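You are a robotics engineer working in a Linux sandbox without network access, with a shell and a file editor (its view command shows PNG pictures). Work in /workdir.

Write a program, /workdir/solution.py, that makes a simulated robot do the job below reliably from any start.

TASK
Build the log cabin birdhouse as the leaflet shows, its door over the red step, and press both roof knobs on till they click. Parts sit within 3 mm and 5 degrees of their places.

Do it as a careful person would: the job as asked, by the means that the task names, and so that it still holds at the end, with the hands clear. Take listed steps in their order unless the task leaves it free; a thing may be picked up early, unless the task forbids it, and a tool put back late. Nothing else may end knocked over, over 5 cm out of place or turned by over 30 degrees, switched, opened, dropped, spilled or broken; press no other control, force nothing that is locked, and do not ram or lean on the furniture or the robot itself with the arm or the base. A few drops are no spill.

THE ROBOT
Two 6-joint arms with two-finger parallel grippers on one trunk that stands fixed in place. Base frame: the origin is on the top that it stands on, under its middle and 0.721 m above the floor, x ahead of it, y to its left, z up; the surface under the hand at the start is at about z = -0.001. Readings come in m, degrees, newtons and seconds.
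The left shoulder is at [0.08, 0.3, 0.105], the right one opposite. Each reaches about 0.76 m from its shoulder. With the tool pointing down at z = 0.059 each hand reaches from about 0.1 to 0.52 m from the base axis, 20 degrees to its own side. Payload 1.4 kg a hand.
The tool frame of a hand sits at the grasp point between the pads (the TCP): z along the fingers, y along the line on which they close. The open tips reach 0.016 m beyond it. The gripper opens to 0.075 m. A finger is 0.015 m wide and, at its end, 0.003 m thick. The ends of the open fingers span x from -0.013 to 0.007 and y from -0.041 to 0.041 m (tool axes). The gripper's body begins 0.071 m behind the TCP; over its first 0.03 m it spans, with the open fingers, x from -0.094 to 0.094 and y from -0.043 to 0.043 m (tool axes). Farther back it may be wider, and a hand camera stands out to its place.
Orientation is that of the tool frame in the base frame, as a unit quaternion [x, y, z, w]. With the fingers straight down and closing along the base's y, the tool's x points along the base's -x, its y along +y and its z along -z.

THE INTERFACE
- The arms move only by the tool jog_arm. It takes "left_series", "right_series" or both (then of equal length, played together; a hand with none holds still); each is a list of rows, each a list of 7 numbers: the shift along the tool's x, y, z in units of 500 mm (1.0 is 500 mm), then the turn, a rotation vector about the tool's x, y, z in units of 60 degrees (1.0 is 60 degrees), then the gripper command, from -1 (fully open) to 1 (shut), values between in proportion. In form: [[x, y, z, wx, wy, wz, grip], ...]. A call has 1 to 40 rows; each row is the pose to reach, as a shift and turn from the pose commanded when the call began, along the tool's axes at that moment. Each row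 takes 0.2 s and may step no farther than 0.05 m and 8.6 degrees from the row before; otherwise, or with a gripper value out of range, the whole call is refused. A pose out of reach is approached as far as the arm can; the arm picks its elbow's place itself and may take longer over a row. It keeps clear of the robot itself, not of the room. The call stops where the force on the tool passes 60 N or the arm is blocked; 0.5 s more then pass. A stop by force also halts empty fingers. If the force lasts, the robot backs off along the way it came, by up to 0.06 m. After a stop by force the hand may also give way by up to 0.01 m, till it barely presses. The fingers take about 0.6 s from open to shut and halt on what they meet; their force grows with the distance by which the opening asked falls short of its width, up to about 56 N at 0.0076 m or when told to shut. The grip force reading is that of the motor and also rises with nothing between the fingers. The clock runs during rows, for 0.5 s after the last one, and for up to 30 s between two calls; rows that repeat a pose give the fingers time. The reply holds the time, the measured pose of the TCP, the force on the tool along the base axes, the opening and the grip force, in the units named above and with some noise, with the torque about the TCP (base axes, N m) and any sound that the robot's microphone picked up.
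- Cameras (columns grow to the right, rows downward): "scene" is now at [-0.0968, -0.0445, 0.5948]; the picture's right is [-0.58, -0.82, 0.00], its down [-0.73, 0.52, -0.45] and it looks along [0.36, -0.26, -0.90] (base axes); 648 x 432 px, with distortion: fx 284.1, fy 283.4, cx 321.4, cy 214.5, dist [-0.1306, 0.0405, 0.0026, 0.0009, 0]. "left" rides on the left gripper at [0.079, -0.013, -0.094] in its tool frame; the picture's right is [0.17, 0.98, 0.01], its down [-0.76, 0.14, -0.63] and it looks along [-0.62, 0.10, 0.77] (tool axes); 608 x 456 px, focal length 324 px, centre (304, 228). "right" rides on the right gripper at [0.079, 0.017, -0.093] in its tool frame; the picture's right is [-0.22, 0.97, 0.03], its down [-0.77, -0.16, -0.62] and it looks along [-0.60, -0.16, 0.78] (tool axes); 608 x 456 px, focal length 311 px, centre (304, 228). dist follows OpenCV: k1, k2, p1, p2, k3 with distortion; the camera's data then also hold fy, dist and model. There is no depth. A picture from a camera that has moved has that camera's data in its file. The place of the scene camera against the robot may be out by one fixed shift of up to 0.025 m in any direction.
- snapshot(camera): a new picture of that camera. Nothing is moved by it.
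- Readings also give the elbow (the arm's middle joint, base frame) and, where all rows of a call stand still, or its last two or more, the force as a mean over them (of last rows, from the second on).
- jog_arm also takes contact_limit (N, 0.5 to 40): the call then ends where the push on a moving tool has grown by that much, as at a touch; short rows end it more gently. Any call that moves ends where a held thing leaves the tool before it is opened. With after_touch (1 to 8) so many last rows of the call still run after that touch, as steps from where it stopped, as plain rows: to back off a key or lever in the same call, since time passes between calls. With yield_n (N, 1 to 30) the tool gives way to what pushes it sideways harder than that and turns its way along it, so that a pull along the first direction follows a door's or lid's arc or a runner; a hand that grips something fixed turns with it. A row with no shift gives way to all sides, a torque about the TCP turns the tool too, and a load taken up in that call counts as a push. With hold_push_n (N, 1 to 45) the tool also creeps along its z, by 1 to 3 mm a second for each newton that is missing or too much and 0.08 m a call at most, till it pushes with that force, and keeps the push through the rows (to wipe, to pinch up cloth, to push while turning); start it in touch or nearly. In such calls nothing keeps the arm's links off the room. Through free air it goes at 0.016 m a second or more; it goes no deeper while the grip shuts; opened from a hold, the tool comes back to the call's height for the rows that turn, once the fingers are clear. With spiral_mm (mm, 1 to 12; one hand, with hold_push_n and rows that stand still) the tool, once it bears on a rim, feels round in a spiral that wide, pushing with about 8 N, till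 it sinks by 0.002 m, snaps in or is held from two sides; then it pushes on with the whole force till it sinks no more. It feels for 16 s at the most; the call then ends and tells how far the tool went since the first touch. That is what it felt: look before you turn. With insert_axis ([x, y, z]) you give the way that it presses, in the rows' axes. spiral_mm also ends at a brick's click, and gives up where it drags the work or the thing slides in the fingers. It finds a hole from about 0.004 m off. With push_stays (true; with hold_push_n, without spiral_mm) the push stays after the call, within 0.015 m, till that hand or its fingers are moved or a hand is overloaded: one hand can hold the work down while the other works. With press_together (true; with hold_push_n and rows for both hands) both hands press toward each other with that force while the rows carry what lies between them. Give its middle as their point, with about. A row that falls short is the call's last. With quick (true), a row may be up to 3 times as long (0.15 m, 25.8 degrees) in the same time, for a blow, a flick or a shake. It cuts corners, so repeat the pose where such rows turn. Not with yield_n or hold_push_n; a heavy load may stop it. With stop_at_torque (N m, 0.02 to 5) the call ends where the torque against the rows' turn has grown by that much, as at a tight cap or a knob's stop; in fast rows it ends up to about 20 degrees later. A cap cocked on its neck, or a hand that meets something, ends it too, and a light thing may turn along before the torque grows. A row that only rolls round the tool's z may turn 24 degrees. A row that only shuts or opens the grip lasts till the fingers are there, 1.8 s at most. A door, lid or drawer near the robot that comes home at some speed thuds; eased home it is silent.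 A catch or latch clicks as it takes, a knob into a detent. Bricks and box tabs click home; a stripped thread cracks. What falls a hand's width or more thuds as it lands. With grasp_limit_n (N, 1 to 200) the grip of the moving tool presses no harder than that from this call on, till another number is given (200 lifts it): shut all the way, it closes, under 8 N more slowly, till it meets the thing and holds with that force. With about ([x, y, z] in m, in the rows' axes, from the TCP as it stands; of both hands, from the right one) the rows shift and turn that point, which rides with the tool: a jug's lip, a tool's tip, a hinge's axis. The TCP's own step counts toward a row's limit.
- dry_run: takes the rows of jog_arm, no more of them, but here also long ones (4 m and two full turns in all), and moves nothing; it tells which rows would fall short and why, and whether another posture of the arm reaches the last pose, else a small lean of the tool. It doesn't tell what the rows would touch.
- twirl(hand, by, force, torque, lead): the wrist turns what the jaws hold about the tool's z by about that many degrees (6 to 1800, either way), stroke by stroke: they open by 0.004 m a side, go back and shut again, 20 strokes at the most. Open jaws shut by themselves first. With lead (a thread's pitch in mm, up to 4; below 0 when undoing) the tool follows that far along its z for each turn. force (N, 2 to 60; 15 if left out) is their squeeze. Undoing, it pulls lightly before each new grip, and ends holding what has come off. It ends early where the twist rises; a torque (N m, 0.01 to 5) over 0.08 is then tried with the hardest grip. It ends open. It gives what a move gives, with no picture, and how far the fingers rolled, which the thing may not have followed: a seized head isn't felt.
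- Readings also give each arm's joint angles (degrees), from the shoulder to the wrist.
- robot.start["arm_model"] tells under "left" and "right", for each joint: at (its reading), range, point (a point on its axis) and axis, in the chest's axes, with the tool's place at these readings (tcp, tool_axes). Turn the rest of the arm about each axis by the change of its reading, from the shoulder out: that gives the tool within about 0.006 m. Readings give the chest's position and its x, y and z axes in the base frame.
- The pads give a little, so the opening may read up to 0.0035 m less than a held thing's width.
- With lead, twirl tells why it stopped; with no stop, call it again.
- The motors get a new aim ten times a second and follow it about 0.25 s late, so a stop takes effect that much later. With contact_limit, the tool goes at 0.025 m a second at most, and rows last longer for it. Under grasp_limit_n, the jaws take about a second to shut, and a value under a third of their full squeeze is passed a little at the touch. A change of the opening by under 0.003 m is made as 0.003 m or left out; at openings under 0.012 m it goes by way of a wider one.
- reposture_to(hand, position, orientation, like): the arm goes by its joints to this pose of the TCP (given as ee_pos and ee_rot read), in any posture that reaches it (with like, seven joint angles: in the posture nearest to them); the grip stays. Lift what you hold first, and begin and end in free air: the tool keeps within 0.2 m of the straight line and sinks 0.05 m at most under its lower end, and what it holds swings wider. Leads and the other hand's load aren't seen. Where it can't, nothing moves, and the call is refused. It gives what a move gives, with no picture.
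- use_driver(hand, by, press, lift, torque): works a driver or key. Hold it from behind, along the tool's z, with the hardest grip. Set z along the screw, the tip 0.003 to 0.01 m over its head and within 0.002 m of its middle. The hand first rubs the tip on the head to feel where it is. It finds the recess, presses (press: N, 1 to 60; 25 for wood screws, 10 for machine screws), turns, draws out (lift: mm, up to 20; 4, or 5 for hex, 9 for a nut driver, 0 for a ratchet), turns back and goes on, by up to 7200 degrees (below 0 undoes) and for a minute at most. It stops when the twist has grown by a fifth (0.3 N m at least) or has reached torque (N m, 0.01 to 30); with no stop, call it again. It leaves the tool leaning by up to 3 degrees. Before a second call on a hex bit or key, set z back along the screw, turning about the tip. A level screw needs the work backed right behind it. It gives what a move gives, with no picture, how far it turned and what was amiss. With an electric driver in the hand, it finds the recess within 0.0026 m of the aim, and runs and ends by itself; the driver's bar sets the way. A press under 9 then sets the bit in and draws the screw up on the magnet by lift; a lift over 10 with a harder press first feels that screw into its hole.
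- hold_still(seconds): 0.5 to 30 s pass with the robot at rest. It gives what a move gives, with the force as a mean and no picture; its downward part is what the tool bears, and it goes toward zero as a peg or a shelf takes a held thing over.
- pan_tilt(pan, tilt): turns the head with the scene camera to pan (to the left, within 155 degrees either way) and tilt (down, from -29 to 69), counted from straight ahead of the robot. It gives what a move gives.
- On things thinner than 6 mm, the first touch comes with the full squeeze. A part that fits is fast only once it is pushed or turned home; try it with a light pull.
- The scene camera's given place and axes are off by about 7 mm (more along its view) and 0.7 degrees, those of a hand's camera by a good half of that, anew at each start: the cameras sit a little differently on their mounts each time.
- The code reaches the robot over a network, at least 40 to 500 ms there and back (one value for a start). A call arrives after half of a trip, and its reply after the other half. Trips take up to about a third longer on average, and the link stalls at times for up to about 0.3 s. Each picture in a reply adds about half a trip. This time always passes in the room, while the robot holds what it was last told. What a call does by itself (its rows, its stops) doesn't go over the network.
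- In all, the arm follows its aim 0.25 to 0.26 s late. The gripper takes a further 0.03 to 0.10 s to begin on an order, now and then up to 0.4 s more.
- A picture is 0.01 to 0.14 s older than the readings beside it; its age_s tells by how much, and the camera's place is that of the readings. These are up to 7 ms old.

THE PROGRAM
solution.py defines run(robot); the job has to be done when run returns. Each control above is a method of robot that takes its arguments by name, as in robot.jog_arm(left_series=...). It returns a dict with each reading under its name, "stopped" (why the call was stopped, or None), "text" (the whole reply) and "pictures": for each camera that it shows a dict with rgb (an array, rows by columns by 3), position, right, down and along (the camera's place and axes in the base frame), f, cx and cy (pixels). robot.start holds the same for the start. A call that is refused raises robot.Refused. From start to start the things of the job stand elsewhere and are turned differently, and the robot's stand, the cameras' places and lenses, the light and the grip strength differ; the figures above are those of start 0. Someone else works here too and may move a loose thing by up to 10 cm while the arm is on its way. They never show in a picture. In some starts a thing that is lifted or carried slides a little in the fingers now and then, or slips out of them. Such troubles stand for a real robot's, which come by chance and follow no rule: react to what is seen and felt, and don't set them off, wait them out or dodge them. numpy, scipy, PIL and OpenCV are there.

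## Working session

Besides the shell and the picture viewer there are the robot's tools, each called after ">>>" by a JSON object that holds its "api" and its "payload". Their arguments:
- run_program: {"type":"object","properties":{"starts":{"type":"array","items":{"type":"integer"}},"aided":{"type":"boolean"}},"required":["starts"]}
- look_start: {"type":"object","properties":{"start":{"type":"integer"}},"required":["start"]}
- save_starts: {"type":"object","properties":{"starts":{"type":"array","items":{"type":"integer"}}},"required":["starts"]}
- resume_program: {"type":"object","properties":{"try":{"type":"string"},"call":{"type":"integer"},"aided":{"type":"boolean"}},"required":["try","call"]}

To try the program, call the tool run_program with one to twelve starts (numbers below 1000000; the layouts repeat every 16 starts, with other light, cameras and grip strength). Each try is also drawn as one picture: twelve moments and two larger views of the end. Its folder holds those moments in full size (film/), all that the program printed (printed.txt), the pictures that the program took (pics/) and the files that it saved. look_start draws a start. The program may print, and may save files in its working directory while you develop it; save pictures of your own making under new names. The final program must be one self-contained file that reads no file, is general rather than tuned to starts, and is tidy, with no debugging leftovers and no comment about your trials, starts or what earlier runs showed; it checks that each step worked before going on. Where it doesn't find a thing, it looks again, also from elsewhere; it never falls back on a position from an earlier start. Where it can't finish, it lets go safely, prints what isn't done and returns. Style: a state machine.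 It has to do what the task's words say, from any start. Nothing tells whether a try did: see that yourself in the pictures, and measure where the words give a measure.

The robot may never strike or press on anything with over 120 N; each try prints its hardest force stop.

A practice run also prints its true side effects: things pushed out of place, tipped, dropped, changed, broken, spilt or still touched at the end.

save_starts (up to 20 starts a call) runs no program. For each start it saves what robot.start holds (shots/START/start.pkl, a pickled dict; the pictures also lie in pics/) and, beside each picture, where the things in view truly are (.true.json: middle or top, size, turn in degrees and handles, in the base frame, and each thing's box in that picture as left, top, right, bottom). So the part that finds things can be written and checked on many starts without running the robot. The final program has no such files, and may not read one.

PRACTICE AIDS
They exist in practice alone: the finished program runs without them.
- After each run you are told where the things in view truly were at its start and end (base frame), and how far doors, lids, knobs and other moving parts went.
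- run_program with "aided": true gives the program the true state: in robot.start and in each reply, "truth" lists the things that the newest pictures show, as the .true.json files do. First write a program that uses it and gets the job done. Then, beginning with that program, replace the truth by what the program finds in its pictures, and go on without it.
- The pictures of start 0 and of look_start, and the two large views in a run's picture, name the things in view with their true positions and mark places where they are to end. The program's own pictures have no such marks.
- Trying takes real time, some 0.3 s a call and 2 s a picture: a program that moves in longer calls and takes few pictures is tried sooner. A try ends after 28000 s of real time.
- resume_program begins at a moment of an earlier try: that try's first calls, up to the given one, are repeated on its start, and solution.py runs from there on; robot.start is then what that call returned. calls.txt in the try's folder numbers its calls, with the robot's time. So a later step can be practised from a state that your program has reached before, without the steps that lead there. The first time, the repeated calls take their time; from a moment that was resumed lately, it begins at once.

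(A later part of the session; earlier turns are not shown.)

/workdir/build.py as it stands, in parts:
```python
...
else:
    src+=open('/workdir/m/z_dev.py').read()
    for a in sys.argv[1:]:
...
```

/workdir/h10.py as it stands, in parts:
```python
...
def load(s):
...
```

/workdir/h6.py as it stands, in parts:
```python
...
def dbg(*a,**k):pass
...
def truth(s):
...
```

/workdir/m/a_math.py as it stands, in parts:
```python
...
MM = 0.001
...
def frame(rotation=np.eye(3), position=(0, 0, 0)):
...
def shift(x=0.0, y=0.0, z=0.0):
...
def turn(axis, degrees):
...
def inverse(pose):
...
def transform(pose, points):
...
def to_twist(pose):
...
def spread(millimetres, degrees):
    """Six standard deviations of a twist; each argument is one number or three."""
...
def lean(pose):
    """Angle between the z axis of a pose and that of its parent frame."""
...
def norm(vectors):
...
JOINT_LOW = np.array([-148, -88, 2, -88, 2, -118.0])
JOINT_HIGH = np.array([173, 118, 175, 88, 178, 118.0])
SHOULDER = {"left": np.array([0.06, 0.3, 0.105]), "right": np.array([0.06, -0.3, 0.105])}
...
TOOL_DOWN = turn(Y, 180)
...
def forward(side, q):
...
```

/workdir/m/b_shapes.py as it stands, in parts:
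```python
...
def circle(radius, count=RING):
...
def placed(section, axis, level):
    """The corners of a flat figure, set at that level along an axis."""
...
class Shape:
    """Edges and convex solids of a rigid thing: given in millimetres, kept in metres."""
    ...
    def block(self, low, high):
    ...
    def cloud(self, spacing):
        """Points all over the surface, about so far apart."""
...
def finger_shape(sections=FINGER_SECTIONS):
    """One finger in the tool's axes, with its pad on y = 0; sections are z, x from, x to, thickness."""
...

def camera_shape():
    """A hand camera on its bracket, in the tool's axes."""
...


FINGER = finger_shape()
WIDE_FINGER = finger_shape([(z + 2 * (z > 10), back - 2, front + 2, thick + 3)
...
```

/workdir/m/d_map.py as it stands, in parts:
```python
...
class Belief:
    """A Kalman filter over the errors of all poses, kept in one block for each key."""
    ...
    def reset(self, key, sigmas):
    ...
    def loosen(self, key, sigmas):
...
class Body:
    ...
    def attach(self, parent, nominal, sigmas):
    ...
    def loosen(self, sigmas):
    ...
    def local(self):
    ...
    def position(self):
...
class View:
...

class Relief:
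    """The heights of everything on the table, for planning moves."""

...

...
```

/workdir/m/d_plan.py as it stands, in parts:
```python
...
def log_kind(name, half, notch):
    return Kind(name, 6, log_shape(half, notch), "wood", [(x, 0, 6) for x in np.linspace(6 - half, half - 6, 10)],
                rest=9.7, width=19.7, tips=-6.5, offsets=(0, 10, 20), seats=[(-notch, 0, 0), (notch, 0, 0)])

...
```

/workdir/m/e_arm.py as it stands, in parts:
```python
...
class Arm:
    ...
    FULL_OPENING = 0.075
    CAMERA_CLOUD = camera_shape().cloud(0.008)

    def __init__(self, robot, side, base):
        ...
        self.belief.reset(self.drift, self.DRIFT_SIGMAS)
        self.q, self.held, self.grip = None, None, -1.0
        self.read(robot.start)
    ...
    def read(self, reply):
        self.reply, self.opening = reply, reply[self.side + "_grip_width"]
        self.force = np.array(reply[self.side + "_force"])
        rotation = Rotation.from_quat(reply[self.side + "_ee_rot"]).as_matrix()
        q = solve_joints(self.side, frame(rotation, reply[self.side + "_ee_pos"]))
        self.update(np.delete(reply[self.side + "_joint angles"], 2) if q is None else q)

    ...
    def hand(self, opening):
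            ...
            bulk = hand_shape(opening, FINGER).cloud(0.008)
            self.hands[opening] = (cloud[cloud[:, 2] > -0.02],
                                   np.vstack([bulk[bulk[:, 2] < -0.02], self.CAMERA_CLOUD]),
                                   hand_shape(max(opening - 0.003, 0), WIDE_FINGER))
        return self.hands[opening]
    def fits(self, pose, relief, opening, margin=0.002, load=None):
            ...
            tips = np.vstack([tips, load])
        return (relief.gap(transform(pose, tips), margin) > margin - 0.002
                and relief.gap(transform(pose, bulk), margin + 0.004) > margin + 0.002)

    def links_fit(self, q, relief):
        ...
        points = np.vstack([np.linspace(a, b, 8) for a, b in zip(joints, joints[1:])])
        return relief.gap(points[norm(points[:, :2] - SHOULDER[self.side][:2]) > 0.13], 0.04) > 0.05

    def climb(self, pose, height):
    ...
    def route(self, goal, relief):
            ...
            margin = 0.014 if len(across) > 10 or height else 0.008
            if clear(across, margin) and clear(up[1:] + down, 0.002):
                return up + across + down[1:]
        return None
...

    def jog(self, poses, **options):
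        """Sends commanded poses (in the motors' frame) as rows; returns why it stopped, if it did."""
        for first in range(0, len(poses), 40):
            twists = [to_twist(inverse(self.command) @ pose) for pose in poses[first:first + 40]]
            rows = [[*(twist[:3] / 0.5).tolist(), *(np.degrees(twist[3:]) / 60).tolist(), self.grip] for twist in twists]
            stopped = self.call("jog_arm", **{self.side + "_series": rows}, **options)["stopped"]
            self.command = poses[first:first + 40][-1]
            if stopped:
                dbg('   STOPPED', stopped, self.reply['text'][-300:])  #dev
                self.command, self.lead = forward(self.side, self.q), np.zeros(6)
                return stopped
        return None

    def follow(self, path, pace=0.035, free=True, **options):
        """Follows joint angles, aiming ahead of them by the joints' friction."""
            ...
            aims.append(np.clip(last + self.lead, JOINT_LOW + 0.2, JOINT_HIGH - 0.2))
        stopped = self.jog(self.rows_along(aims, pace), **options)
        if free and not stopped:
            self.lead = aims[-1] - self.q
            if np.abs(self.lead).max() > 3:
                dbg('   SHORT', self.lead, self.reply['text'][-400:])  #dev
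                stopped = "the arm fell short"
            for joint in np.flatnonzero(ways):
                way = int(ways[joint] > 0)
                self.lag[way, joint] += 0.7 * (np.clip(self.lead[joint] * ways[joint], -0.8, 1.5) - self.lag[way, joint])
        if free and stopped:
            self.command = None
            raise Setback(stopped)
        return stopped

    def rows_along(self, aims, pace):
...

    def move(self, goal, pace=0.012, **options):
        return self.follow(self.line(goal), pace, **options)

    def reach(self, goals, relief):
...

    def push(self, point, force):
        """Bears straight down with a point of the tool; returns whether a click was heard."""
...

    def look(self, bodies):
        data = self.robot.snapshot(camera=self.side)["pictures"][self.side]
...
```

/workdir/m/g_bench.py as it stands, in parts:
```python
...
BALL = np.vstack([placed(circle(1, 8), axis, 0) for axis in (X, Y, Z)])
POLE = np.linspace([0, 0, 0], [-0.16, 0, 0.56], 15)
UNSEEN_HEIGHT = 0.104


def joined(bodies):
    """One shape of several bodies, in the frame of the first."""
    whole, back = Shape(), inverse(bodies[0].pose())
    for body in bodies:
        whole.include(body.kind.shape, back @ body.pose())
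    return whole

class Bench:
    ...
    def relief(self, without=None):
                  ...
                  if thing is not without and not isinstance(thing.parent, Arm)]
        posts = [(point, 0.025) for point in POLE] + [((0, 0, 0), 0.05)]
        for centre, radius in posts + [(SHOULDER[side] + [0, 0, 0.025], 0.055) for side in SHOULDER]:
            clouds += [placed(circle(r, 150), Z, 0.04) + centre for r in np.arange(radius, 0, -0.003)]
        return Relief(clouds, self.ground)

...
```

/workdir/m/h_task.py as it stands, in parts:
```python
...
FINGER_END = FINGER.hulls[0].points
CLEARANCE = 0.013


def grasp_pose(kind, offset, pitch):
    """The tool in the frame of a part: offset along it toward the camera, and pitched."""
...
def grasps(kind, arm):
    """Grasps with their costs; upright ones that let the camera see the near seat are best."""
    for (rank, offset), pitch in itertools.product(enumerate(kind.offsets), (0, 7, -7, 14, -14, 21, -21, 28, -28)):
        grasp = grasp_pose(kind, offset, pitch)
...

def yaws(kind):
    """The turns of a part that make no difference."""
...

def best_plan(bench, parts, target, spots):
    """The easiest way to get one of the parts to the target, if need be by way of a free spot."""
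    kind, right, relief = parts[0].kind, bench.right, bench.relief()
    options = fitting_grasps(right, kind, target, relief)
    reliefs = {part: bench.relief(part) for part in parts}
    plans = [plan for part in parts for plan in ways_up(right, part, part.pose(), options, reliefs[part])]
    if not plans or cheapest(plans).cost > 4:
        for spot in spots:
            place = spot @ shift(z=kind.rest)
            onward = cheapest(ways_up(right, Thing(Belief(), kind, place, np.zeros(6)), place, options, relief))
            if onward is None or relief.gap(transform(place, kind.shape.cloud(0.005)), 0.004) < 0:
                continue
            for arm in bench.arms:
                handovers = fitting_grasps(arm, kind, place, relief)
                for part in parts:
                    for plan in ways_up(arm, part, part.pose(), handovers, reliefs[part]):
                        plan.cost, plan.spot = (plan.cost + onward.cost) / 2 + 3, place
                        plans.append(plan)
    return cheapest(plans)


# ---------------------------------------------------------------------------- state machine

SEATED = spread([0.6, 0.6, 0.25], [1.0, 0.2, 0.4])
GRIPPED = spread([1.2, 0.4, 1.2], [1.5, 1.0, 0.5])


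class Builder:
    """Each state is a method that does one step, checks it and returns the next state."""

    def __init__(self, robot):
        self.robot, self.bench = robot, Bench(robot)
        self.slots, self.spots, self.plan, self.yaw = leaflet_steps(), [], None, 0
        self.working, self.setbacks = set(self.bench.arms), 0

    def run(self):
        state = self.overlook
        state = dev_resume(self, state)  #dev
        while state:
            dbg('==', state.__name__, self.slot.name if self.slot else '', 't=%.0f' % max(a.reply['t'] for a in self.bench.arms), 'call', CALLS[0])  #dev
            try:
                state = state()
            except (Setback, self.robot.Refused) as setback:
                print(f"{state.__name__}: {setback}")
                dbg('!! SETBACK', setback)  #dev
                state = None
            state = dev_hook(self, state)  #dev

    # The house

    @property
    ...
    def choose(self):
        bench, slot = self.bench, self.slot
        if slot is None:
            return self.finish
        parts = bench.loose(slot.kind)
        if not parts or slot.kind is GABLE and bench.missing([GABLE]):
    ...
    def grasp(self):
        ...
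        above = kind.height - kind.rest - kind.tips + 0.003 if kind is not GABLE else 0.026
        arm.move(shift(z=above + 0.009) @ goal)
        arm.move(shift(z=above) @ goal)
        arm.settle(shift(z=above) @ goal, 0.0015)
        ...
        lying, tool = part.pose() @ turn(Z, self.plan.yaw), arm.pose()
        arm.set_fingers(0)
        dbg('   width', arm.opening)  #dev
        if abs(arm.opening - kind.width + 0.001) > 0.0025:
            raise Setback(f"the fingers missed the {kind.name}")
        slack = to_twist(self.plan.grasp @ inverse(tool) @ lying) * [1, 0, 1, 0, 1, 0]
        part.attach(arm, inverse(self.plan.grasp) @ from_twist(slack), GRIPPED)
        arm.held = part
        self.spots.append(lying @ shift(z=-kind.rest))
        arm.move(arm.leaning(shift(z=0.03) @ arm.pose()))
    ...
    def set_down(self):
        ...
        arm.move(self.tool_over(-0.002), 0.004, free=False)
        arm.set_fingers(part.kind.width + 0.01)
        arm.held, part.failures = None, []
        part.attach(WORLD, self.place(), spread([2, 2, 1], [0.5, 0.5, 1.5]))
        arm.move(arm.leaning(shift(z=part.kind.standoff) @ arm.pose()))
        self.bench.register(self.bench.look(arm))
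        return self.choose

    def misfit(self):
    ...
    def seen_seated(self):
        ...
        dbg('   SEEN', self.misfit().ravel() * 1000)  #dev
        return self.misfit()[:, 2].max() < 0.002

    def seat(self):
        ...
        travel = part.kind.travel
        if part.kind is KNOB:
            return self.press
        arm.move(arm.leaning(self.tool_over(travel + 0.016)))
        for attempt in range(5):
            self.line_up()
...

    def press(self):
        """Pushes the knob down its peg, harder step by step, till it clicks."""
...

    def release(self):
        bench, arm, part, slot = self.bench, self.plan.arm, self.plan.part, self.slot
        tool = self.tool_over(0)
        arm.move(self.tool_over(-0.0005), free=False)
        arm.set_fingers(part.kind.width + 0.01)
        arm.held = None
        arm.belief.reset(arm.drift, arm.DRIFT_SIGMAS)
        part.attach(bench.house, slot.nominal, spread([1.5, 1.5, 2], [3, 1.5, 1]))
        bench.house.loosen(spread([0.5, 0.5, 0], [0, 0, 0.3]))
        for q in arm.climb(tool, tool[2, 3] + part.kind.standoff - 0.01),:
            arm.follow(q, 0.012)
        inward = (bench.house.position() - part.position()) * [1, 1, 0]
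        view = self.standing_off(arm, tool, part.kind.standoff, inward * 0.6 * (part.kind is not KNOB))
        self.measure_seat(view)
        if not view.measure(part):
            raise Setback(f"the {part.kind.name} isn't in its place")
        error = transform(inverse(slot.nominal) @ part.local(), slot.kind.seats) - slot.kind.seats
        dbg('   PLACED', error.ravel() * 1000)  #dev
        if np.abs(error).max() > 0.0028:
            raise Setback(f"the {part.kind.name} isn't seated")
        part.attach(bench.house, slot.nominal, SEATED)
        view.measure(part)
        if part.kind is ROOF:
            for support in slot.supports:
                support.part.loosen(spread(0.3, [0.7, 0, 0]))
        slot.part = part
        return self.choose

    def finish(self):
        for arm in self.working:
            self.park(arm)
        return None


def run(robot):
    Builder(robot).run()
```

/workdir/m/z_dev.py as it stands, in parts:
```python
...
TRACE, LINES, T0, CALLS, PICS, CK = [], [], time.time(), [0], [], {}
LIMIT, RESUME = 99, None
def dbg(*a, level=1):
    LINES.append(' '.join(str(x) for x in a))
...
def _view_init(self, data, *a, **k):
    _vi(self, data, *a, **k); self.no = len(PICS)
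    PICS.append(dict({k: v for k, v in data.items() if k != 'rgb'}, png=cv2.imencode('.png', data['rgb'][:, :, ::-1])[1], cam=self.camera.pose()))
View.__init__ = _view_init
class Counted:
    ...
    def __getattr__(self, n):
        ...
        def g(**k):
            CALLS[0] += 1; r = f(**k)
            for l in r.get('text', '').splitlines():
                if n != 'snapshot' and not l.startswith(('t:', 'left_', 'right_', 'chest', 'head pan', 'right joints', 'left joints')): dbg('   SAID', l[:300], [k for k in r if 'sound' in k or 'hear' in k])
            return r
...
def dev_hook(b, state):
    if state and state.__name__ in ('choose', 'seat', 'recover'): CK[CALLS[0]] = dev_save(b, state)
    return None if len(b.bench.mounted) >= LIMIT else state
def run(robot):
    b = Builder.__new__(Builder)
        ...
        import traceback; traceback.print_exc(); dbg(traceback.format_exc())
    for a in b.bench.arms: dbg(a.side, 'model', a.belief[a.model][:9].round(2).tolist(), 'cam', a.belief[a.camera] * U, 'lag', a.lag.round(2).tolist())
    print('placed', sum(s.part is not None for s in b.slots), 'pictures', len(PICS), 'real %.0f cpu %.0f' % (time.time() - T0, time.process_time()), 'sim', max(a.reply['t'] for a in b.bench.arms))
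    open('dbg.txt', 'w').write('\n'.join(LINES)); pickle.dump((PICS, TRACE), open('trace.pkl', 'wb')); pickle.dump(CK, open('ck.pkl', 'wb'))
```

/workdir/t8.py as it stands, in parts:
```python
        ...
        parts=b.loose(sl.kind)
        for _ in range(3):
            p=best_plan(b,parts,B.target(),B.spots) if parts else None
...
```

```bash
cd /workdir && cp -r m m_ctx3 && sed -i 's/\[a-h\]_/[a-y]_/' dv.py && python - <<'E'
def sub(f,*pairs):
    s=open(f).read()
    for a,b in zip(pairs[::2],pairs[1::2]):
        assert s.count(a)==1,(f,a,s.count(a)); s=s.replace(a,b)
    open(f,'w').write(s)
open('ed.py','w').write('''def sub(f,*pairs):
    s=open(f).read()
    for a,b in zip(pairs[::2],pairs[1::2]):
        assert s.count(a)==1,(f,a,s.count(a)); s=s.replace(a,b)
    open(f,'w').write(s)
def between(f,a,b,new):
    s=open(f).read();i=s.index(a);j=s.index(b,i) if b else len(s);open(f,'w').write(s[:i]+new+s[j:])
''')
from ed import *
s=open('m/h_task.py').read();i=s.index('\n\n# ---------------------------------------------------------------------------- state machine')
open('m/h_plans.py','w').write(s[:i]);open('m/i_task.py','w').write(s[i:])
import os;os.remove('m/h_task.py')
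between('m/b_shapes.py','def camera_shape():','FINGER = finger_shape()','''def camera_shape(place):
    """A hand camera at its place (m) and its bracket, in the tool's axes."""
    shape = Shape()
    shape.block(place / MM - 17, place / MM + 17)
    shape.block((-10, -20, -125), (65, 20, -95))
    return shape


''')
sub('m/d_map.py','''class Relief:
''','''POLE = np.linspace([0, 0, 0], [-0.16, 0, 0.56], 15)


def pole_distance(points):
    """How near the points come to the axis of the pole that carries the head."""
    return norm(np.cross(points, POLE[-1])).min() / norm(POLE[-1])


class Relief:
''')
sub('m/g_bench.py','POLE = np.linspace([0, 0, 0], [-0.16, 0, 0.56], 15)\n','',
'''        posts = [(point, 0.025) for point in POLE] + [((0, 0, 0), 0.05)]
        for centre, radius in posts + [(SHOULDER[side] + [0, 0, 0.025], 0.055) for side in SHOULDER]:
            clouds += [placed(circle(r, 150), Z, 0.04) + centre for r in np.arange(radius, 0, -0.003)]
''','''        clouds += [placed(circle(radius, 150), Z, 0.065) + shoulder
                   for shoulder in SHOULDER.values() for radius in np.arange(0.055, 0, -0.003)]
''')
sub('m/e_arm.py','    CAMERA_CLOUD = camera_shape().cloud(0.008)\n','',
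'self.q, self.held, self.grip = None, None, -1.0','self.q, self.held, self.grip, self.clicks = None, None, -1.0, 0',
'''        self.force = np.array(reply[self.side + "_force"])
''','''        self.force = np.array(reply[self.side + "_force"])
        heard = str(reply.get("heard"))
        self.clicks = max(0, self.clicks + heard.count("snap") + heard.count("click") - heard.count("pop"))
''',
'''            self.hands[opening] = (cloud[cloud[:, 2] > -0.02],
                                   np.vstack([bulk[bulk[:, 2] < -0.02], self.CAMERA_CLOUD]),
''','''            camera = camera_shape(self.mount[:3, 3]).cloud(0.008)
            self.hands[opening] = (cloud[cloud[:, 2] > -0.02], np.vstack([bulk[bulk[:, 2] < -0.02], camera]),
''',
'''        return (relief.gap(transform(pose, tips), margin) > margin - 0.002
                and relief.gap(transform(pose, bulk), margin + 0.004) > margin + 0.002)
''','''        tips, bulk = transform(pose, tips), transform(pose, bulk)
        return (relief.gap(tips, margin) > margin - 0.002 and relief.gap(bulk, margin + 0.004) > margin + 0.002
                and pole_distance(tips) > 0.045 and pole_distance(bulk) > 0.052)
''',
'''        return relief.gap(points[norm(points[:, :2] - SHOULDER[self.side][:2]) > 0.13], 0.04) > 0.05
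''','''        outer = points[norm(points[:, :2] - SHOULDER[self.side][:2]) > 0.13]
        return relief.gap(outer, 0.04) > 0.05 and pole_distance(points) > 0.07
''',
'''            if clear(across, margin) and clear(up[1:] + down, 0.002):
''','''            if clear(across, margin) and clear(down, 0.002) and self.permits(up + across + down[1:]):
''',
'''    def jog(self, poses, **options):
        """Sends commanded poses (in the motors' frame) as rows; returns why it stopped, if it did."""
        for first in range(0, len(poses), 40):
            twists = [to_twist(inverse(self.command) @ pose) for pose in poses[first:first + 40]]
            rows = [[*(twist[:3] / 0.5).tolist(), *(np.degrees(twist[3:]) / 60).tolist(), self.grip] for twist in twists]
            stopped = self.call("jog_arm", **{self.side + "_series": rows}, **options)["stopped"]
            self.command = poses[first:first + 40][-1]
            if stopped:
                dbg('   STOPPED', stopped, self.reply['text'][-300:])  #dev
                self.command, self.lead = forward(self.side, self.q), np.zeros(6)
                return stopped
        return None
''','''    def series(self, poses):
        """The rows for commanded poses, which are given in the motors' frame."""
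        if self.command is None:
            self.anchor()
        twists = [to_twist(inverse(self.command) @ pose) / spread(500, 60) for pose in poses]
        return {self.side + "_series": [twist.tolist() + [self.grip] for twist in twists]}

    def permits(self, path):
        """Whether the robot would follow joint angles without meeting itself."""
        poses = [forward(self.side, q) for q in path[::-1 - len(path) // 16]][::-1]
        return "meet" not in self.robot.dry_run(**self.series(poses))["text"]

    def grips(self, kind):
        return abs(self.opening + 0.001 - kind.width) < 0.0025

    def jog(self, poses):
        for first in range(0, len(poses), 40):
            stopped = self.call("jog_arm", **self.series(poses[first:first + 40]))["stopped"]
            self.command = None if stopped else poses[first:first + 40][-1]
            if stopped:
                raise Setback(stopped)
            if self.held and not self.grips(self.held.kind):
                raise Setback(f"the {self.held.kind.name} has left the fingers")
''',
'def follow(self, path, pace=0.035, free=True, **options):','def follow(self, path, pace=0.035, free=True):',
'''        stopped = self.jog(self.rows_along(aims, pace), **options)
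        if free and not stopped:
            self.lead = aims[-1] - self.q
            if np.abs(self.lead).max() > 3:
                dbg('   SHORT', self.lead, self.reply['text'][-400:])  #dev
                stopped = "the arm fell short"
''','''        self.jog(self.rows_along(aims, pace))
        if free:
            self.lead = aims[-1] - self.q
            if np.abs(self.lead).max() > 4:
                dbg('   SHORT', self.lead)  #dev
                self.command = None
                raise Setback("the arm fell short")
''',
'''-0.8, 1.5) - self.lag[way, joint])
        if free and stopped:
            self.command = None
            raise Setback(stopped)
        return stopped
''','''-1.5, 2.2) - self.lag[way, joint])
''',
'''    def move(self, goal, pace=0.012, **options):
        return self.follow(self.line(goal), pace, **options)
''','''    def move(self, goal, pace=0.012, free=True):
        self.follow(self.line(goal), pace, free)

    def rise(self, height, pose=None):
        """Goes straight up from a pose, or from where the tool is."""
        pose = self.pose() if pose is None else pose
        path = self.climb(pose, pose[2, 3] + height)
        if path:
            self.follow(path, 0.012)
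''')
between('m/e_arm.py','    def push(self','    def look(self','''    def push(self, touch, point, force):
        """Bears straight down with a point of the tool, which met the work at the pose touch."""
        sunk = (transform(touch, point) - transform(self.pose(), point))[2]
        q = self.angles_for(shift(z=-sunk) @ touch, -5)
        if q is None or sunk > 0.016:
            self.command = None
            raise Setback("the fingers slid off")
        aim = np.clip(self.bearing(q, point, force) + self.lead, JOINT_LOW + 0.2, JOINT_HIGH - 0.2)
        rows = self.rows_along([aim], 0.005)
        self.jog(rows + rows[-1:])

    def set_fingers(self, opening):
        if self.command is None:
            self.anchor()
        self.grip = float(1 - 2 * opening / self.FULL_OPENING)
        self.jog([self.command] * 3)

''')
sub('m/h_plans.py','(0, 7, -7, 14, -14, 21, -21, 28, -28)','(0, 3.5, -3.5, 7, -7, 14, -14, 21, -21, 28, -28)',
'''def yaws(kind):''','''def pressing_pose(arm, knob):
    """The shut fingers on a knob, leant so that the wrist has room to give way under the push."""
    x, y, _ = arm.outward(knob.position())
    top = shift(*knob.position()) @ shift(z=KNOB.height) @ turn(Z, np.degrees(np.arctan2(y, x))) @ TOOL_DOWN
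    choices = []
    for pitch in range(6, 33, 2):
        pose = top @ turn(Y, -pitch) @ shift(*-FINGERTIP)
        q, above = arm.angles_for(pose), arm.angles_for(shift(z=0.008) @ pose, 2)
        if q is not None and above is not None:
            choices.append((max(arm.bearing(q, FINGERTIP, 45)[3], 85) + pitch / 20, pitch, pose))
    if not choices:
        raise Setback("a knob is out of reach")
    return min(choices)[2]


def yaws(kind):''','CLEARANCE = 0.013\n','FINGERTIP = np.array([0.004, 0, 0.0158])\nCLEARANCE = 0.013\n')
sub('m/d_plan.py','offsets=(0, 10, 20)','offsets=(0, 10, 20, -10, -20)')
E
export OMP_NUM_THREADS=1 OPENBLAS_NUM_THREADS=1; python t8.py 5 8 2 3 6 7 1 15 > v/a.txt & python t8.py 13 11 12 14 0 4 9 10; wait; cat v/a.txt
```

```text
13 7s l0.7 l0.9 s0.8 s0.9 l0.8 l0.9 s2.2 s3.3 l1.3 l2.7 s3.3 L5.6> s3.3 g1.2p0 g1.3p0 r1.9p0 k1.4p14 k1.4p14
11 7s l1.2 l1.3 s0.2 s0.2 l1.3 l1.3 s1.5 s2.1 l1.7 l3.5 s3.0 L3.4> s0.2 g0.9p0 g0.9p0 r1.2p7 k1.4p14 k1.4p14
12 7s l0.2 l0.1 s0.5 s0.9 l0.2 l0.2 s2.9 s3.5 l0.3 l0.6 s3.7 L3.6> s0.7 g0.2p0 g0.2p0 r1.7p0 kNONE kNONE
14 8s l0.5 l0.9 s0.5 s0.9 l0.6 l1.6 s1.6 s2.5 l2.8 l4.4 s3.1 L3.5> s0.5 g0.6p0 g0.6p0 r1.0p7 k1.4p14 k1.0p7
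0 14s l0.7 l1.7 s0.5 s0.3 l0.6 l1.5 s0.3 s0.4 l0.6 l1.3 s0.6 s2.1 g0.4p0 g0.4p0 r1.9p14 k0.7p7 R3.8> k1.4p14
4 8s l0.3 l0.3 s1.2 s0.5 l0.4 l0.6 s1.0 s0.6 l2.0 R5.1> l0.3 s1.1 s1.7 g0.1p0 g0.1p0 r1.7p0 k0.7p7 k2.3p7
9 7s l1.6 l0.9 s0.2 s0.2 l1.5 l0.9 s0.3 s0.3 l1.2 l1.0 s0.7 s2.1 g0.5p0 g0.6p0 r1.4p7 k1.4p14 k1.5p14
10 6s l0.7 l0.3 s1.1 s0.5 l0.4 l0.4 s1.3 s2.0 l0.4 l0.5 s2.9 s2.8 g0.2p0 g0.3p0 r2.3p14 kNONE kNONE
5 9s l0.5 l0.5 s0.2 s1.8 l0.5 l0.5 s3.3 s3.2 l0.9 l2.2 L3.4> s0.2 L3.5> s0.3 g0.4p0 g0.4p0 r1.3p7 k1.4p14 k2.2p21
8 13s l0.6 l1.7 s0.5 s0.4 l0.6 l1.5 s0.6 s0.7 l0.7 l1.8 s2.0 s2.1 g0.5p0 g0.5p0 r1.6p14 k0.7p7 R4.5> k1.4p14
2 8s l0.8 l1.1 s0.3 s0.3 l0.9 l1.0 s0.3 s1.1 l1.0 l1.3 s2.9 L3.3> s0.3 g0.6p0 g0.6p0 r0.7p7 k1.4p14 k1.5p14
3 8s l0.5 l0.9 s0.1 s0.3 l0.5 l1.1 s0.9 s1.7 lNONE lNONE s2.3 L4.3> s1.7 g0.5p0 g0.5p0 r1.2p7 k1.4p14 k1.4p14
6 10s l0.5 l1.5 s0.2 s0.6 l0.5 l1.3 s1.0 s2.7 l0.6 l1.9 L3.3> s0.2 L3.3> s0.2 g0.5p0 g0.5p0 r1.5p14 k0.8p7 k2.1p21
7 7s l0.3 l0.4 s0.5 s1.5 l0.3 l0.3 s1.2 s2.9 l0.4 l0.9 s3.5 L4.1> s1.8 g0.2p0 g0.2p0 r2.4p0 kNONE kNONE
1 7s l0.7 l0.7 s0.5 s1.4 l0.6 l0.7 s0.6 s1.2 l1.4 l2.4 s0.6 s1.0 g0.4p0 g0.6p0 r2.0p0 k0.7p7 k0.7p7
15 6s l0.6 l1.8 s0.4 s0.3 l0.6 l1.5 s0.3 s0.3 l0.6 l2.5 s0.6 s2.1 g0.4p0 g0.5p0 r1.7p14 kNONE kNONE
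```

```bash
cd /workdir && python - <<'E'
__name__='x';exec(open('h6.py').read())
for s in (3,19): print([ (k.name[0],*(T[:2,3]*1000).round().astype(int).tolist()) for k,T,_ in truth(s)[0]])
E
python t8.py 19
```

```text
[('f', 318, -281), ('l', 355, -756), ('l', 359, -704), ('s', 433, -134), ('s', 437, -72), ('l', 373, -638), ('l', 373, -602), ('s', 448, -21), ('s', 444, 21), ('l', 386, -551), ('l', 375, -511), ('s', 428, 70), ('s', 426, 133), ('g', 322, -62), ('g', 242, -59), ('r', 173, -678)]
[('f', 318, -281), ('l', 355, -756), ('l', 359, -704), ('s', 433, -134), ('s', 437, -72), ('l', 373, -638), ('l', 373, -602), ('s', 448, -21), ('s', 444, 21), ('s', 428, 70), ('s', 426, 133), ('g', 322, -62), ('g', 242, -59), ('r', 173, -678), ('k', 295, 116), ('k', 276, -92)]
19 6s l1.2 l1.7 s0.1 s0.3 lNONE lNONE s0.9 s1.7 lNONE lNONE s2.3 L4.3> s1.7 g1.5p0 g1.5p0 r1.2p7 k1.4p14 k1.4p14
```

```bash
cd /workdir && python t9.py 3 | cut -c1-200 | head -8; mv m m_new; cp -r m_ctx3 m; python t8.py 3; rm -r m; mv m_new m
```

```text
long log 5 options 55 [ 0.36 -0.29  0.07]
   right [ 0.35 -0.76  0.02] 0 []
   left [ 0.35 -0.76  0.02] 0 []
   right [ 0.36 -0.7   0.02] 0 []
   left [ 0.36 -0.7   0.02] 0 []
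   spot [ 0.43 -0.13  0.01] 0.006 33 [[-28]]
   spot [ 0.44 -0.07  0.01] 0.006 8 [[]]
   spot [ 0.45 -0.02  0.01] 0.006 15 [[-14]]
3 5s l0.5 l0.9 s0.1 s0.3 l0.5 l1.1 s0.9 s1.7 lNONE lNONE s2.3 L4.3> s2.4 g0.5p0 g0.5p0 r1.2p7 k1.4p14 k1.4p14
```

```bash
cd /workdir && python - <<'E'
from ed import *
sub('m/d_plan.py','offsets=(0, 10, 20, -10, -20), seats','offsets=notch * np.array([0, 0.2, 0.4, 0.6, -0.25, -0.5]),\n                seats')
between('m/h_plans.py','def grasp_pose(','def pressing_pose(','''def grasp_pose(kind, offset, pitch, tilt=0):
    """The tool in the frame of a part: offset along it toward the camera, pitched, and tilted about it."""
    tool = turn(X, 180) @ turn(Y, pitch)
    middle = transform(tool, np.array([-0.002, 0, 0.009]))
    level = kind.tips + 0.00022 * abs(tilt) - transform(tool, FINGER_END)[:, 2].min()
    return turn(X, tilt) @ shift(offset - middle[0], 0, level) @ tool


def grasps(kind, arm, tilts=(0,)):
    """Grasps with their costs; upright ones that let the camera see the near seat are best."""
    options = []
    for (rank, offset), pitch, tilt in itertools.product(enumerate(kind.offsets), PITCHES, tilts):
        grasp = grasp_pose(kind, offset, pitch, tilt)
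        corner = transform(inverse(grasp @ arm.camera.local()), kind.seats[-1] * [1, 1, 0] + [0.012, 0, 0.008])
        unseen = kind is not KNOB and corner[1] / corner[2] < -arm.half_view
        options.append(((abs(pitch) + abs(tilt)) / 10 + rank / 3 + unseen, grasp))
    return options


''')
sub('m/h_plans.py','CLEARANCE = 0.013\n','CLEARANCE = 0.013\nPITCHES = (0, 3.5, -3.5, 7, -7, 14, -14, 21, -21, 28, -28)\n')
between('m/h_plans.py','def best_plan(',None,'''def best_plan(bench, parts, target, spots):
    """The easiest way to get one of the parts to the target, if need be by way of a free spot."""
    kind, right, relief = parts[0].kind, bench.right, bench.relief()
    options = fitting_grasps(right, kind, target, relief)
    reliefs = {part: bench.relief(part) for part in parts}
    plans = [plan for part in parts for plan in ways_up(right, part, part.pose(), options, reliefs[part])]
    if plans and cheapest(plans).cost < 4:
        return cheapest(plans)
    tilts = (0, 14, -14) if kind in LOGS else (0,)
    picks = [plan for arm in bench.arms for part in parts
             for plan in ways_up(arm, part, part.pose(), grasps(kind, arm, tilts), reliefs[part])]
    picks.sort(key=lambda plan: plan.cost)
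    for place in free_places(kind, spots, relief):
        onward = cheapest(ways_up(right, Thing(Belief(), kind, place, np.zeros(6)), place, options, relief))
        for pick in picks if onward else ():
            down = ways_down(pick.arm, kind, place, pick.grasp, relief)
            if down:
                cost = (pick.cost + min(down)[0] + onward.cost) / 2 + 3
                plans.append(Plan(cost, pick.arm, pick.part, pick.yaw, pick.grasp, place))
                break
    return cheapest(plans)


def free_places(kind, spots, relief):
    """The poses of a part on those of the spots that have room for it."""
    places = [spot @ shift(z=kind.rest) for spot in spots]
    return [place for place in places if relief.gap(transform(place, kind.shape.cloud(0.005)), 0.004) > -0.004]
''')
E
export OMP_NUM_THREADS=1 OPENBLAS_NUM_THREADS=1; python t8.py 5 8 2 3 6 7 1 15 > v/a.txt & python t8.py 13 11 12 14 0 4 9 10; wait; cat v/a.txt; python - <<'E'
__name__='x';exec(open('/workdir/h6.py').read())
for s in range(16): print(s,[sum(k is K for k,_,_ in truth(s)[0]) for K in (LONG_LOG,SHORT_LOG,GABLE,ROOF)],end=' ')
E
```

```text
13 7s l0.7 l0.9 s0.8 s0.9 l0.8 l0.9 s2.2 s3.3 l1.3 l2.6 s3.6 R5.7> s0.8 g1.2p0 g1.3p0 r1.9p0 k1.4p14 k1.4p14
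11 7s l1.2 l1.3 s0.2 s0.2 l1.3 l1.3 s1.6 s2.1 l1.7 l3.4 s3.0 L3.4> s0.2 g0.9p0 g0.9p0 r1.2p7 k1.4p14 k1.4p14
12 6s l0.2 l0.1 s0.5 s0.9 l0.2 l0.2 s3.3 s3.5 l0.3 l0.6 s3.7 L3.6> s0.7 g0.2p0 g0.2p0 r1.7p0 kNONE kNONE
14 7s l0.5 l0.9 s0.5 s0.9 l0.6 l1.6 s1.6 s2.5 l2.7 l4.4 s3.1 L3.5> s0.5 g0.6p0 g0.6p0 r1.0p7 k1.4p14 k1.0p7
0 8s l0.7 l1.7 s0.5 s0.3 l0.6 l1.5 s0.3 s0.4 l0.6 l1.3 s0.6 s2.1 g0.4p0 g0.4p0 r1.9p14 k0.7p7 R3.8> k1.4p14
4 8s l0.3 l0.3 s1.2 s0.5 l0.4 l0.6 s1.0 s0.6 l2.0 R4.1> l0.1 s1.1 s1.8 g0.1p0 g0.1p0 r1.7p0 k0.7p7 k2.3p7
9 7s l1.6 l0.9 s0.2 s0.2 l1.5 l0.9 s0.3 s0.3 l1.2 l1.0 s0.7 s2.1 g0.5p0 g0.6p0 r1.4p7 k1.4p14 k1.5p14
10 6s l0.7 l0.3 s1.1 s0.5 l0.4 l0.4 s1.3 s2.0 l0.4 l0.5 s2.9 s2.8 g0.2p0 g0.3p0 r2.3p14 kNONE kNONE
5 8s l0.5 l0.5 s0.2 s1.8 l0.5 l0.5 s2.7 s3.2 l0.9 l2.2 L3.5> s0.2 L3.6> s0.3 g0.4p0 g0.4p0 r1.3p7 k1.4p14 k2.2p21
8 8s l0.6 l1.7 s0.5 s0.4 l0.6 l1.5 s0.6 s0.7 l0.7 l1.8 s2.0 s2.1 g0.5p0 g0.5p0 r1.6p14 k0.7p7 R4.5> k1.4p14
2 7s l0.8 l1.1 s0.3 s0.3 l0.9 l1.0 s0.3 s1.1 l1.0 l1.3 s2.9 L3.3> s0.3 g0.6p0 g0.6p0 r0.7p7 k1.4p14 k1.5p14
3 7s l0.5 l0.9 s0.1 s0.3 l0.5 l1.1 s0.9 s1.7 l2.4 l3.9 s2.3 L4.3> s1.7 g0.5p0 g0.5p0 r1.2p7 k1.4p14 k1.4p14
6 9s l0.5 l1.5 s0.2 s0.6 l0.5 l1.3 s1.0 s2.8 l0.6 l1.9 L3.3> s0.2 L3.3> s0.2 g0.5p0 g0.5p0 r1.5p14 k0.8p7 k2.1p21
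7 7s l0.3 l0.4 s0.5 s1.5 l0.3 l0.3 s1.2 s2.9 l0.4 l0.9 s3.5 L4.1> s1.8 g0.2p0 g0.2p0 r2.4p0 kNONE kNONE
1 8s l0.7 l0.7 s0.5 s1.4 l0.6 l0.7 s0.6 s1.2 l1.3 l2.4 s0.6 s1.0 g0.4p0 g0.6p0 r2.0p0 k0.7p7 k0.7p7
15 6s l0.6 l1.8 s0.4 s0.3 l0.6 l1.5 s0.3 s0.3 l0.6 l2.4 s0.6 s2.1 g0.4p0 g0.5p0 r1.7p14 kNONE kNONE
0 [6, 6, 2, 1] 1 [6, 6, 2, 1] 2 [6, 6, 2, 1] 3 [6, 6, 2, 1] 4 [6, 6, 2, 1] 5 [6, 6, 2, 1] 6 [6, 6, 2, 1] 7 [6, 6, 2, 1] 8 [6, 6, 2, 1] 9 [6, 6, 2, 1] 10 [6, 6, 2, 1] 11 [6, 6, 2, 1] 12 [6, 6, 2, 1] 13 [6, 6, 2, 1] 14 [6, 6, 2, 1] 15 [6, 6, 2, 1] 
```

```bash
cd /workdir && python - <<'E'
from ed import *
f='m/i_task.py'
between(f,'class Builder:','    # The house','''class Builder:
    """Each state is a method that does one step, checks it and returns the next state."""

    def __init__(self, robot):
        self.robot, self.bench = robot, Bench(robot)
        self.slots, self.spots, self.plan, self.yaw = leaflet_steps(), [], None, 0
        self.working, self.setbacks, self.setbacks_in_hand = set(self.bench.arms), 0, 0

    def run(self):
        state = self.overlook
        state = dev_resume(self, state)  #dev
        while state:
            dbg('==', state.__name__, self.slot.name if self.slot else '', 't=%.0f' % max(a.reply['t'] for a in self.bench.arms), 'call', CALLS[0])  #dev
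            try:
                state = state()
            except (Setback, self.robot.Refused) as setback:
                print(f"{state.__name__}: {setback}")
                dbg('!! SETBACK', setback)  #dev
                self.setbacks += 1
                state = self.recover if self.setbacks <= PATIENCE else self.finish
            state = dev_hook(self, state)  #dev

''')
sub(f,'\n\nclass Builder:','PATIENCE = 8\n\n\nclass Builder:')
sub(f,'''        if slot is None:
            return self.finish
        parts =''','''        if bench.right.clicks < sum(part.kind is KNOB for part in bench.mounted):
            return self.press
        if slot is None:
            return self.finish
        parts =''',
'''        arm.set_fingers(0)
        dbg('   width', arm.opening)  #dev
        if abs(arm.opening - kind.width + 0.001) > 0.0025:
''','''        arm.set_fingers(0)
        dbg('   width', arm.opening)  #dev
        if not arm.grips(kind):
''',
'''        arm.held = part
''','''        arm.held, self.setbacks_in_hand = part, 0
''',
'''        arm.move(shift(z=above + 0.009) @ goal)
''','''        if not arm.permits(arm.line(goal)) or not arm.fits(goal, self.bench.relief(part), arm.opening - 0.003, 0):
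            raise Setback(f"there is no room to take the {kind.name} that way")
        arm.move(arm.leaning(shift(z=above + 0.009) @ goal))
''',
'''        arm.set_fingers(part.kind.width + 0.01)
        arm.held, part.failures = None, []
        part.attach(WORLD, self.place(), spread([2, 2, 1], [0.5, 0.5, 1.5]))
        arm.move(arm.leaning(shift(z=part.kind.standoff) @ arm.pose()))
''','''        part.attach(WORLD, self.place(), spread([2, 2, 1], [0.5, 0.5, 1.5]))
        part.failures = []
        arm.let_go()
        arm.rise(part.kind.standoff)
''',
'''        if part.kind is KNOB:
            return self.press
        arm.move(arm.leaning(self.tool_over(travel + 0.016)))
''','''        arm.move(arm.leaning(self.tool_over(travel + 0.016)))
''',
'return self.misfit()[:, 2].max() < 0.002','return self.misfit()[:, 2].max() < (0.004 if part.kind is KNOB else 0.0025)',
'for attempt in range(5):','for _ in range(3):')
between(f,'    def press(self):','def run(robot):','''    def release(self):
        bench, arm, part, slot = self.bench, self.plan.arm, self.plan.part, self.slot
        tool = self.tool_over(0)
        arm.move(self.tool_over(-0.0005), free=False)
        part.attach(bench.house, slot.nominal, spread([1.5, 1.5, 2], [3, 1.5, 1]))
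        arm.let_go()
        arm.belief.reset(arm.drift, arm.DRIFT_SIGMAS)
        bench.house.loosen(spread([0.5, 0.5, 0], [0, 0, 0.3]))
        arm.rise(part.kind.standoff - 0.01, tool)
        inward = (bench.house.position() - part.position()) * [1, 1, 0]
        view = self.standing_off(arm, tool, part.kind.standoff, inward * 0.6 * (part.kind is not KNOB))
        self.measure_seat(view)
        if not view.measure(part):
            raise Setback(f"the {part.kind.name} isn't in its place")
        error = transform(inverse(self.target()) @ part.pose(), slot.kind.seats) - slot.kind.seats
        dbg('   PLACED', error.ravel() * 1000, 'vs nominal', to_twist(inverse(slot.nominal) @ part.local()) * U)  #dev
        if np.abs(error).max() > (0.004 if part.kind is KNOB else 0.0028):
            raise Setback(f"the {part.kind.name} isn't seated")
        part.attach(bench.house, slot.nominal, SEATED)
        view.measure(part)
        if part.kind is ROOF:
            for support in slot.supports:
                support.part.loosen(spread(0.3, [0.7, 0, 0]))
        slot.part, self.setbacks = part, 0
        dev_truth(self)  #dev
        return self.choose

    def press(self):
        """Pushes a knob home with the tips of the shut fingers, harder step by step, till it clicks."""
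        bench, arm = self.bench, self.bench.right
        knobs = [slot.part for slot in self.slots if slot.part and slot.kind is KNOB]
        knob = knobs[(-1 - self.setbacks // 2) % len(knobs)]
        self.use(arm)
        arm.set_fingers(0)
        view = self.standing_off(arm, pressing_pose(arm, knob), 0.02)
        knob.loosen(spread(0.6, 0))
        bench.measure_house(view)
        if not view.measure(knob):
            raise Setback("a knob isn't on its peg")
        pose = pressing_pose(arm, knob)
        arm.move(shift(z=0.008) @ pose)
        arm.move(shift(z=0.004) @ pose)
        arm.settle(shift(z=0.004) @ pose, 0.0006, FINGERTIP[None])
        arm.move(shift(z=-0.001) @ pose, 0.003, free=False)
        touch, clicks = arm.pose(), arm.clicks
        dbg('   touch', (transform(touch, FINGERTIP) - transform(pose, FINGERTIP)) * 1000, arm.force, 'lean', 180 - lean(pose), 'lead', arm.lead)  #dev
        for force in (6, 14, 22, 28, 33, 38, 43, 47, 51):
            arm.push(touch, FINGERTIP, force)
            dbg('   pushed', force, (transform(arm.pose(), FINGERTIP) - transform(touch, FINGERTIP)) * 1000, arm.force, 'q', arm.q)  #dev
            if arm.clicks > clicks:
                break
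        self.bench.look(arm)  #dev
        for less in ramp(force, 0, 14):
            arm.push(touch, FINGERTIP, less)
            dbg('   eased', round(less), (transform(arm.pose(), FINGERTIP) - transform(touch, FINGERTIP)) * 1000, arm.force)  #dev
        arm.rise(0.02, touch)
        bench.house.loosen(spread([0.5, 0.5, 0], [0, 0, 0.3]))
        if arm.clicks <= clicks:
            raise Setback("a knob didn't click")
        self.setbacks = 0
        return self.choose

    # States for when things go wrong, and the last one

    def recover(self):
        """Backs the hand off and finds out where the part has got to."""
        bench = self.bench
        for arm in self.working:
            if arm.held and not arm.grips(arm.held.kind):
                bench.forget(arm.held)
                arm.held = None
            if arm.held is None and arm.grip == 1 and arm.opening > 0.003:
                arm.set_fingers(arm.opening + 0.01)
            arm.rise(0.03)
        if self.plan is None or self.plan.part not in bench.things:
            return self.choose if bench.house else self.calibrate
        arm, part = self.plan.arm, self.plan.part
        if arm.held:
            self.setbacks_in_hand += 1
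            return self.carry if self.setbacks_in_hand < 2 else self.put_back
        if part.parent is WORLD:
            part.failures.append((arm.side, self.plan.pick_pose()))
        elif not any(slot.part is part for slot in self.slots):
            part.attach(WORLD, part.pose(), spread(3, 4))
        return self.choose

    def put_back(self):
        """Finds a free spot for the part in hand, so that it can be taken anew."""
        arm, part, relief = self.plan.arm, self.plan.part, self.bench.relief()
        for grasp in (inverse(part.local()), self.plan.grasp):
            for place in free_places(part.kind, self.spots[::-1], relief):
                if ways_down(arm, part.kind, place, grasp, relief):
                    part.attach(arm, inverse(grasp), GRIPPED)
                    self.plan.spot = place
                    return self.carry
        raise Setback(f"there is nowhere to put the {part.kind.name}")

    def finish(self):
        """Lays down what is still in hand, gets the hands clear and tells what isn't done."""
        for arm in self.working:
            try:
                if arm.held:
                    arm.lay_down(self.bench.relief())
                self.park(arm)
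            except (Setback, self.robot.Refused) as setback:
                print(f"finish: {setback}")
        left = [slot.name for slot in self.slots if slot.part is None]
        left += ["pressing the knobs home"] * (self.bench.right.clicks < KNOB.count)
        print("Not done: " + ", ".join(left) if left else "The birdhouse is built and both knobs have clicked.")


''')
sub('m/e_arm.py','''    def look(self, bodies):''','''    def let_go(self):
        width, self.held = self.held.kind.width, None
        self.set_fingers(width + 0.01)

    def lay_down(self, relief):
        """Lowers the part in hand onto whatever is under it, and lets go."""
        self.move(shift(z=-relief.gap(self.held.cloud(0.005), 0)) @ self.pose(), 0.005, free=False)
        self.held.attach(WORLD, self.held.pose(), spread(3, 3))
        self.let_go()

    def look(self, bodies):''')
sub('m/z_dev.py',"""            for l in r.get('text', '').splitlines():""","""            if n == 'snapshot' and 'truth' in r: TRUTH[:] = [r['truth']]; TRUTHS.append((CALLS[0], len(PICS), r['truth']))
            for l in r.get('text', '').splitlines():""",
"'right joints', 'left joints')","'right joints', 'left joints', 'every row')",
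"LIMIT, RESUME = 99, None\n","""LIMIT, RESUME, TRUTH, TRUTHS, TFLOOR = 99, None, [], [], []
def dev_truth(b, acc=None):
    if not TRUTH: return
    for _, _, tr in TRUTHS[-6:]:
        for t in (tr['things'] if isinstance(tr, dict) else tr):
            if 'floor' in t['name']: TFLOOR[:] = [shift(t['centre'][0], t['centre'][1], t['foot_top_z'][0]) @ turn(Z, t['yaw']) @ shift(y=0.016)]
    out = {} if acc is None else acc
    for t in (TRUTH[0]['things'] if isinstance(TRUTH[0], dict) else TRUTH[0]) if TFLOOR else ():
        p = transform(inverse(TFLOOR[0]), np.array(t['centre']))
        for s in b.slots:
            n = s.nominal[:3, 3] + [0, 0, s.kind.height / 2 - s.kind.rest]
            if s.part and s.kind.name in t['name'] and 'tray' not in t['name'] and ('knob' in t['name']) == (s.kind is KNOB) and np.abs(p - n).max() < 0.009:
                out[s.name] = ((p - n) * 1000).round(1).tolist() + ['WRONG'] * (s.kind is GABLE and ('door' in t['name']) != s.door)
    dbg('   TRUTH', {k: out[k] for k in [s.name for s in b.slots if s.name in out][-3:]})
    return out
""",
"in ('choose', 'seat', 'recover')","in ('choose', 'seat', 'recover', 'press')",
"    for a in b.bench.arms: dbg(a.side, 'model'","""    try:
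        if 'truth' in robot.start and b.bench.house:
            acc = {}; b.bench.overview(-35, 60); dev_truth(b, acc)
            print('final', len(acc), 'worst', max(np.abs(v[:3]).max() for v in acc.values()), {k: v for k, v in acc.items() if 'log' not in k})
    except Exception as e: print('eval', repr(e))
    for a in b.bench.arms: dbg(a.side, 'model'""",
"pickle.dump(CK, open('ck.pkl', 'wb'))","pickle.dump(CK, open('ck.pkl', 'wb')); pickle.dump(TRUTHS, open('truth.pkl', 'wb'))",
"png=cv2.imencode('.png', data['rgb'][:, :, ::-1])[1]","png=cv2.imencode('.jpg', data['rgb'][:, :, ::-1], [cv2.IMWRITE_JPEG_QUALITY, 97, cv2.IMWRITE_JPEG_SAMPLING_FACTOR, cv2.IMWRITE_JPEG_SAMPLING_FACTOR_444])[1]")
E
python - <<'E'
import pickle
L=pickle.load(open('/workdir/runs/006_start0/log.pkl','rb'));t=L[3][1]['truth'];print(type(t),str(t)[:500]);print(list(L[3][2]) if isinstance(L[3][2],dict) else type(L[3][2]))
E
du -sh runs/011_start0/* | sort -h | tail -3; df -h . | tail -1; python build.py
```

```text
96K	runs/011_start0/solution.py
1.8M	runs/011_start0/film.png
9.6M	runs/011_start0/ck.pkl
/dev/vda        252G  1.8G   80G   3% /
2137 lines 103 kBTraceback (most recent call last):
  File "<stdin>", line 2, in <module>
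FileNotFoundError: [Errno 2] No such file or directory: '/workdir/runs/006_start0/log.pkl'
```

```bash
cd /workdir && ls runs/010_start16 runs/009_start0 runs/004_start0 | head -30
```

```text
runs/004_start0:
calls.txt
film.png
log.pkl
printed.txt
solution.py

runs/009_start0:
calls.txt
dbg.txt
film.png
printed.txt
solution.py
trace.pkl

runs/010_start16:
calls.txt
film.png
log.pkl
printed.txt
solution.py
```

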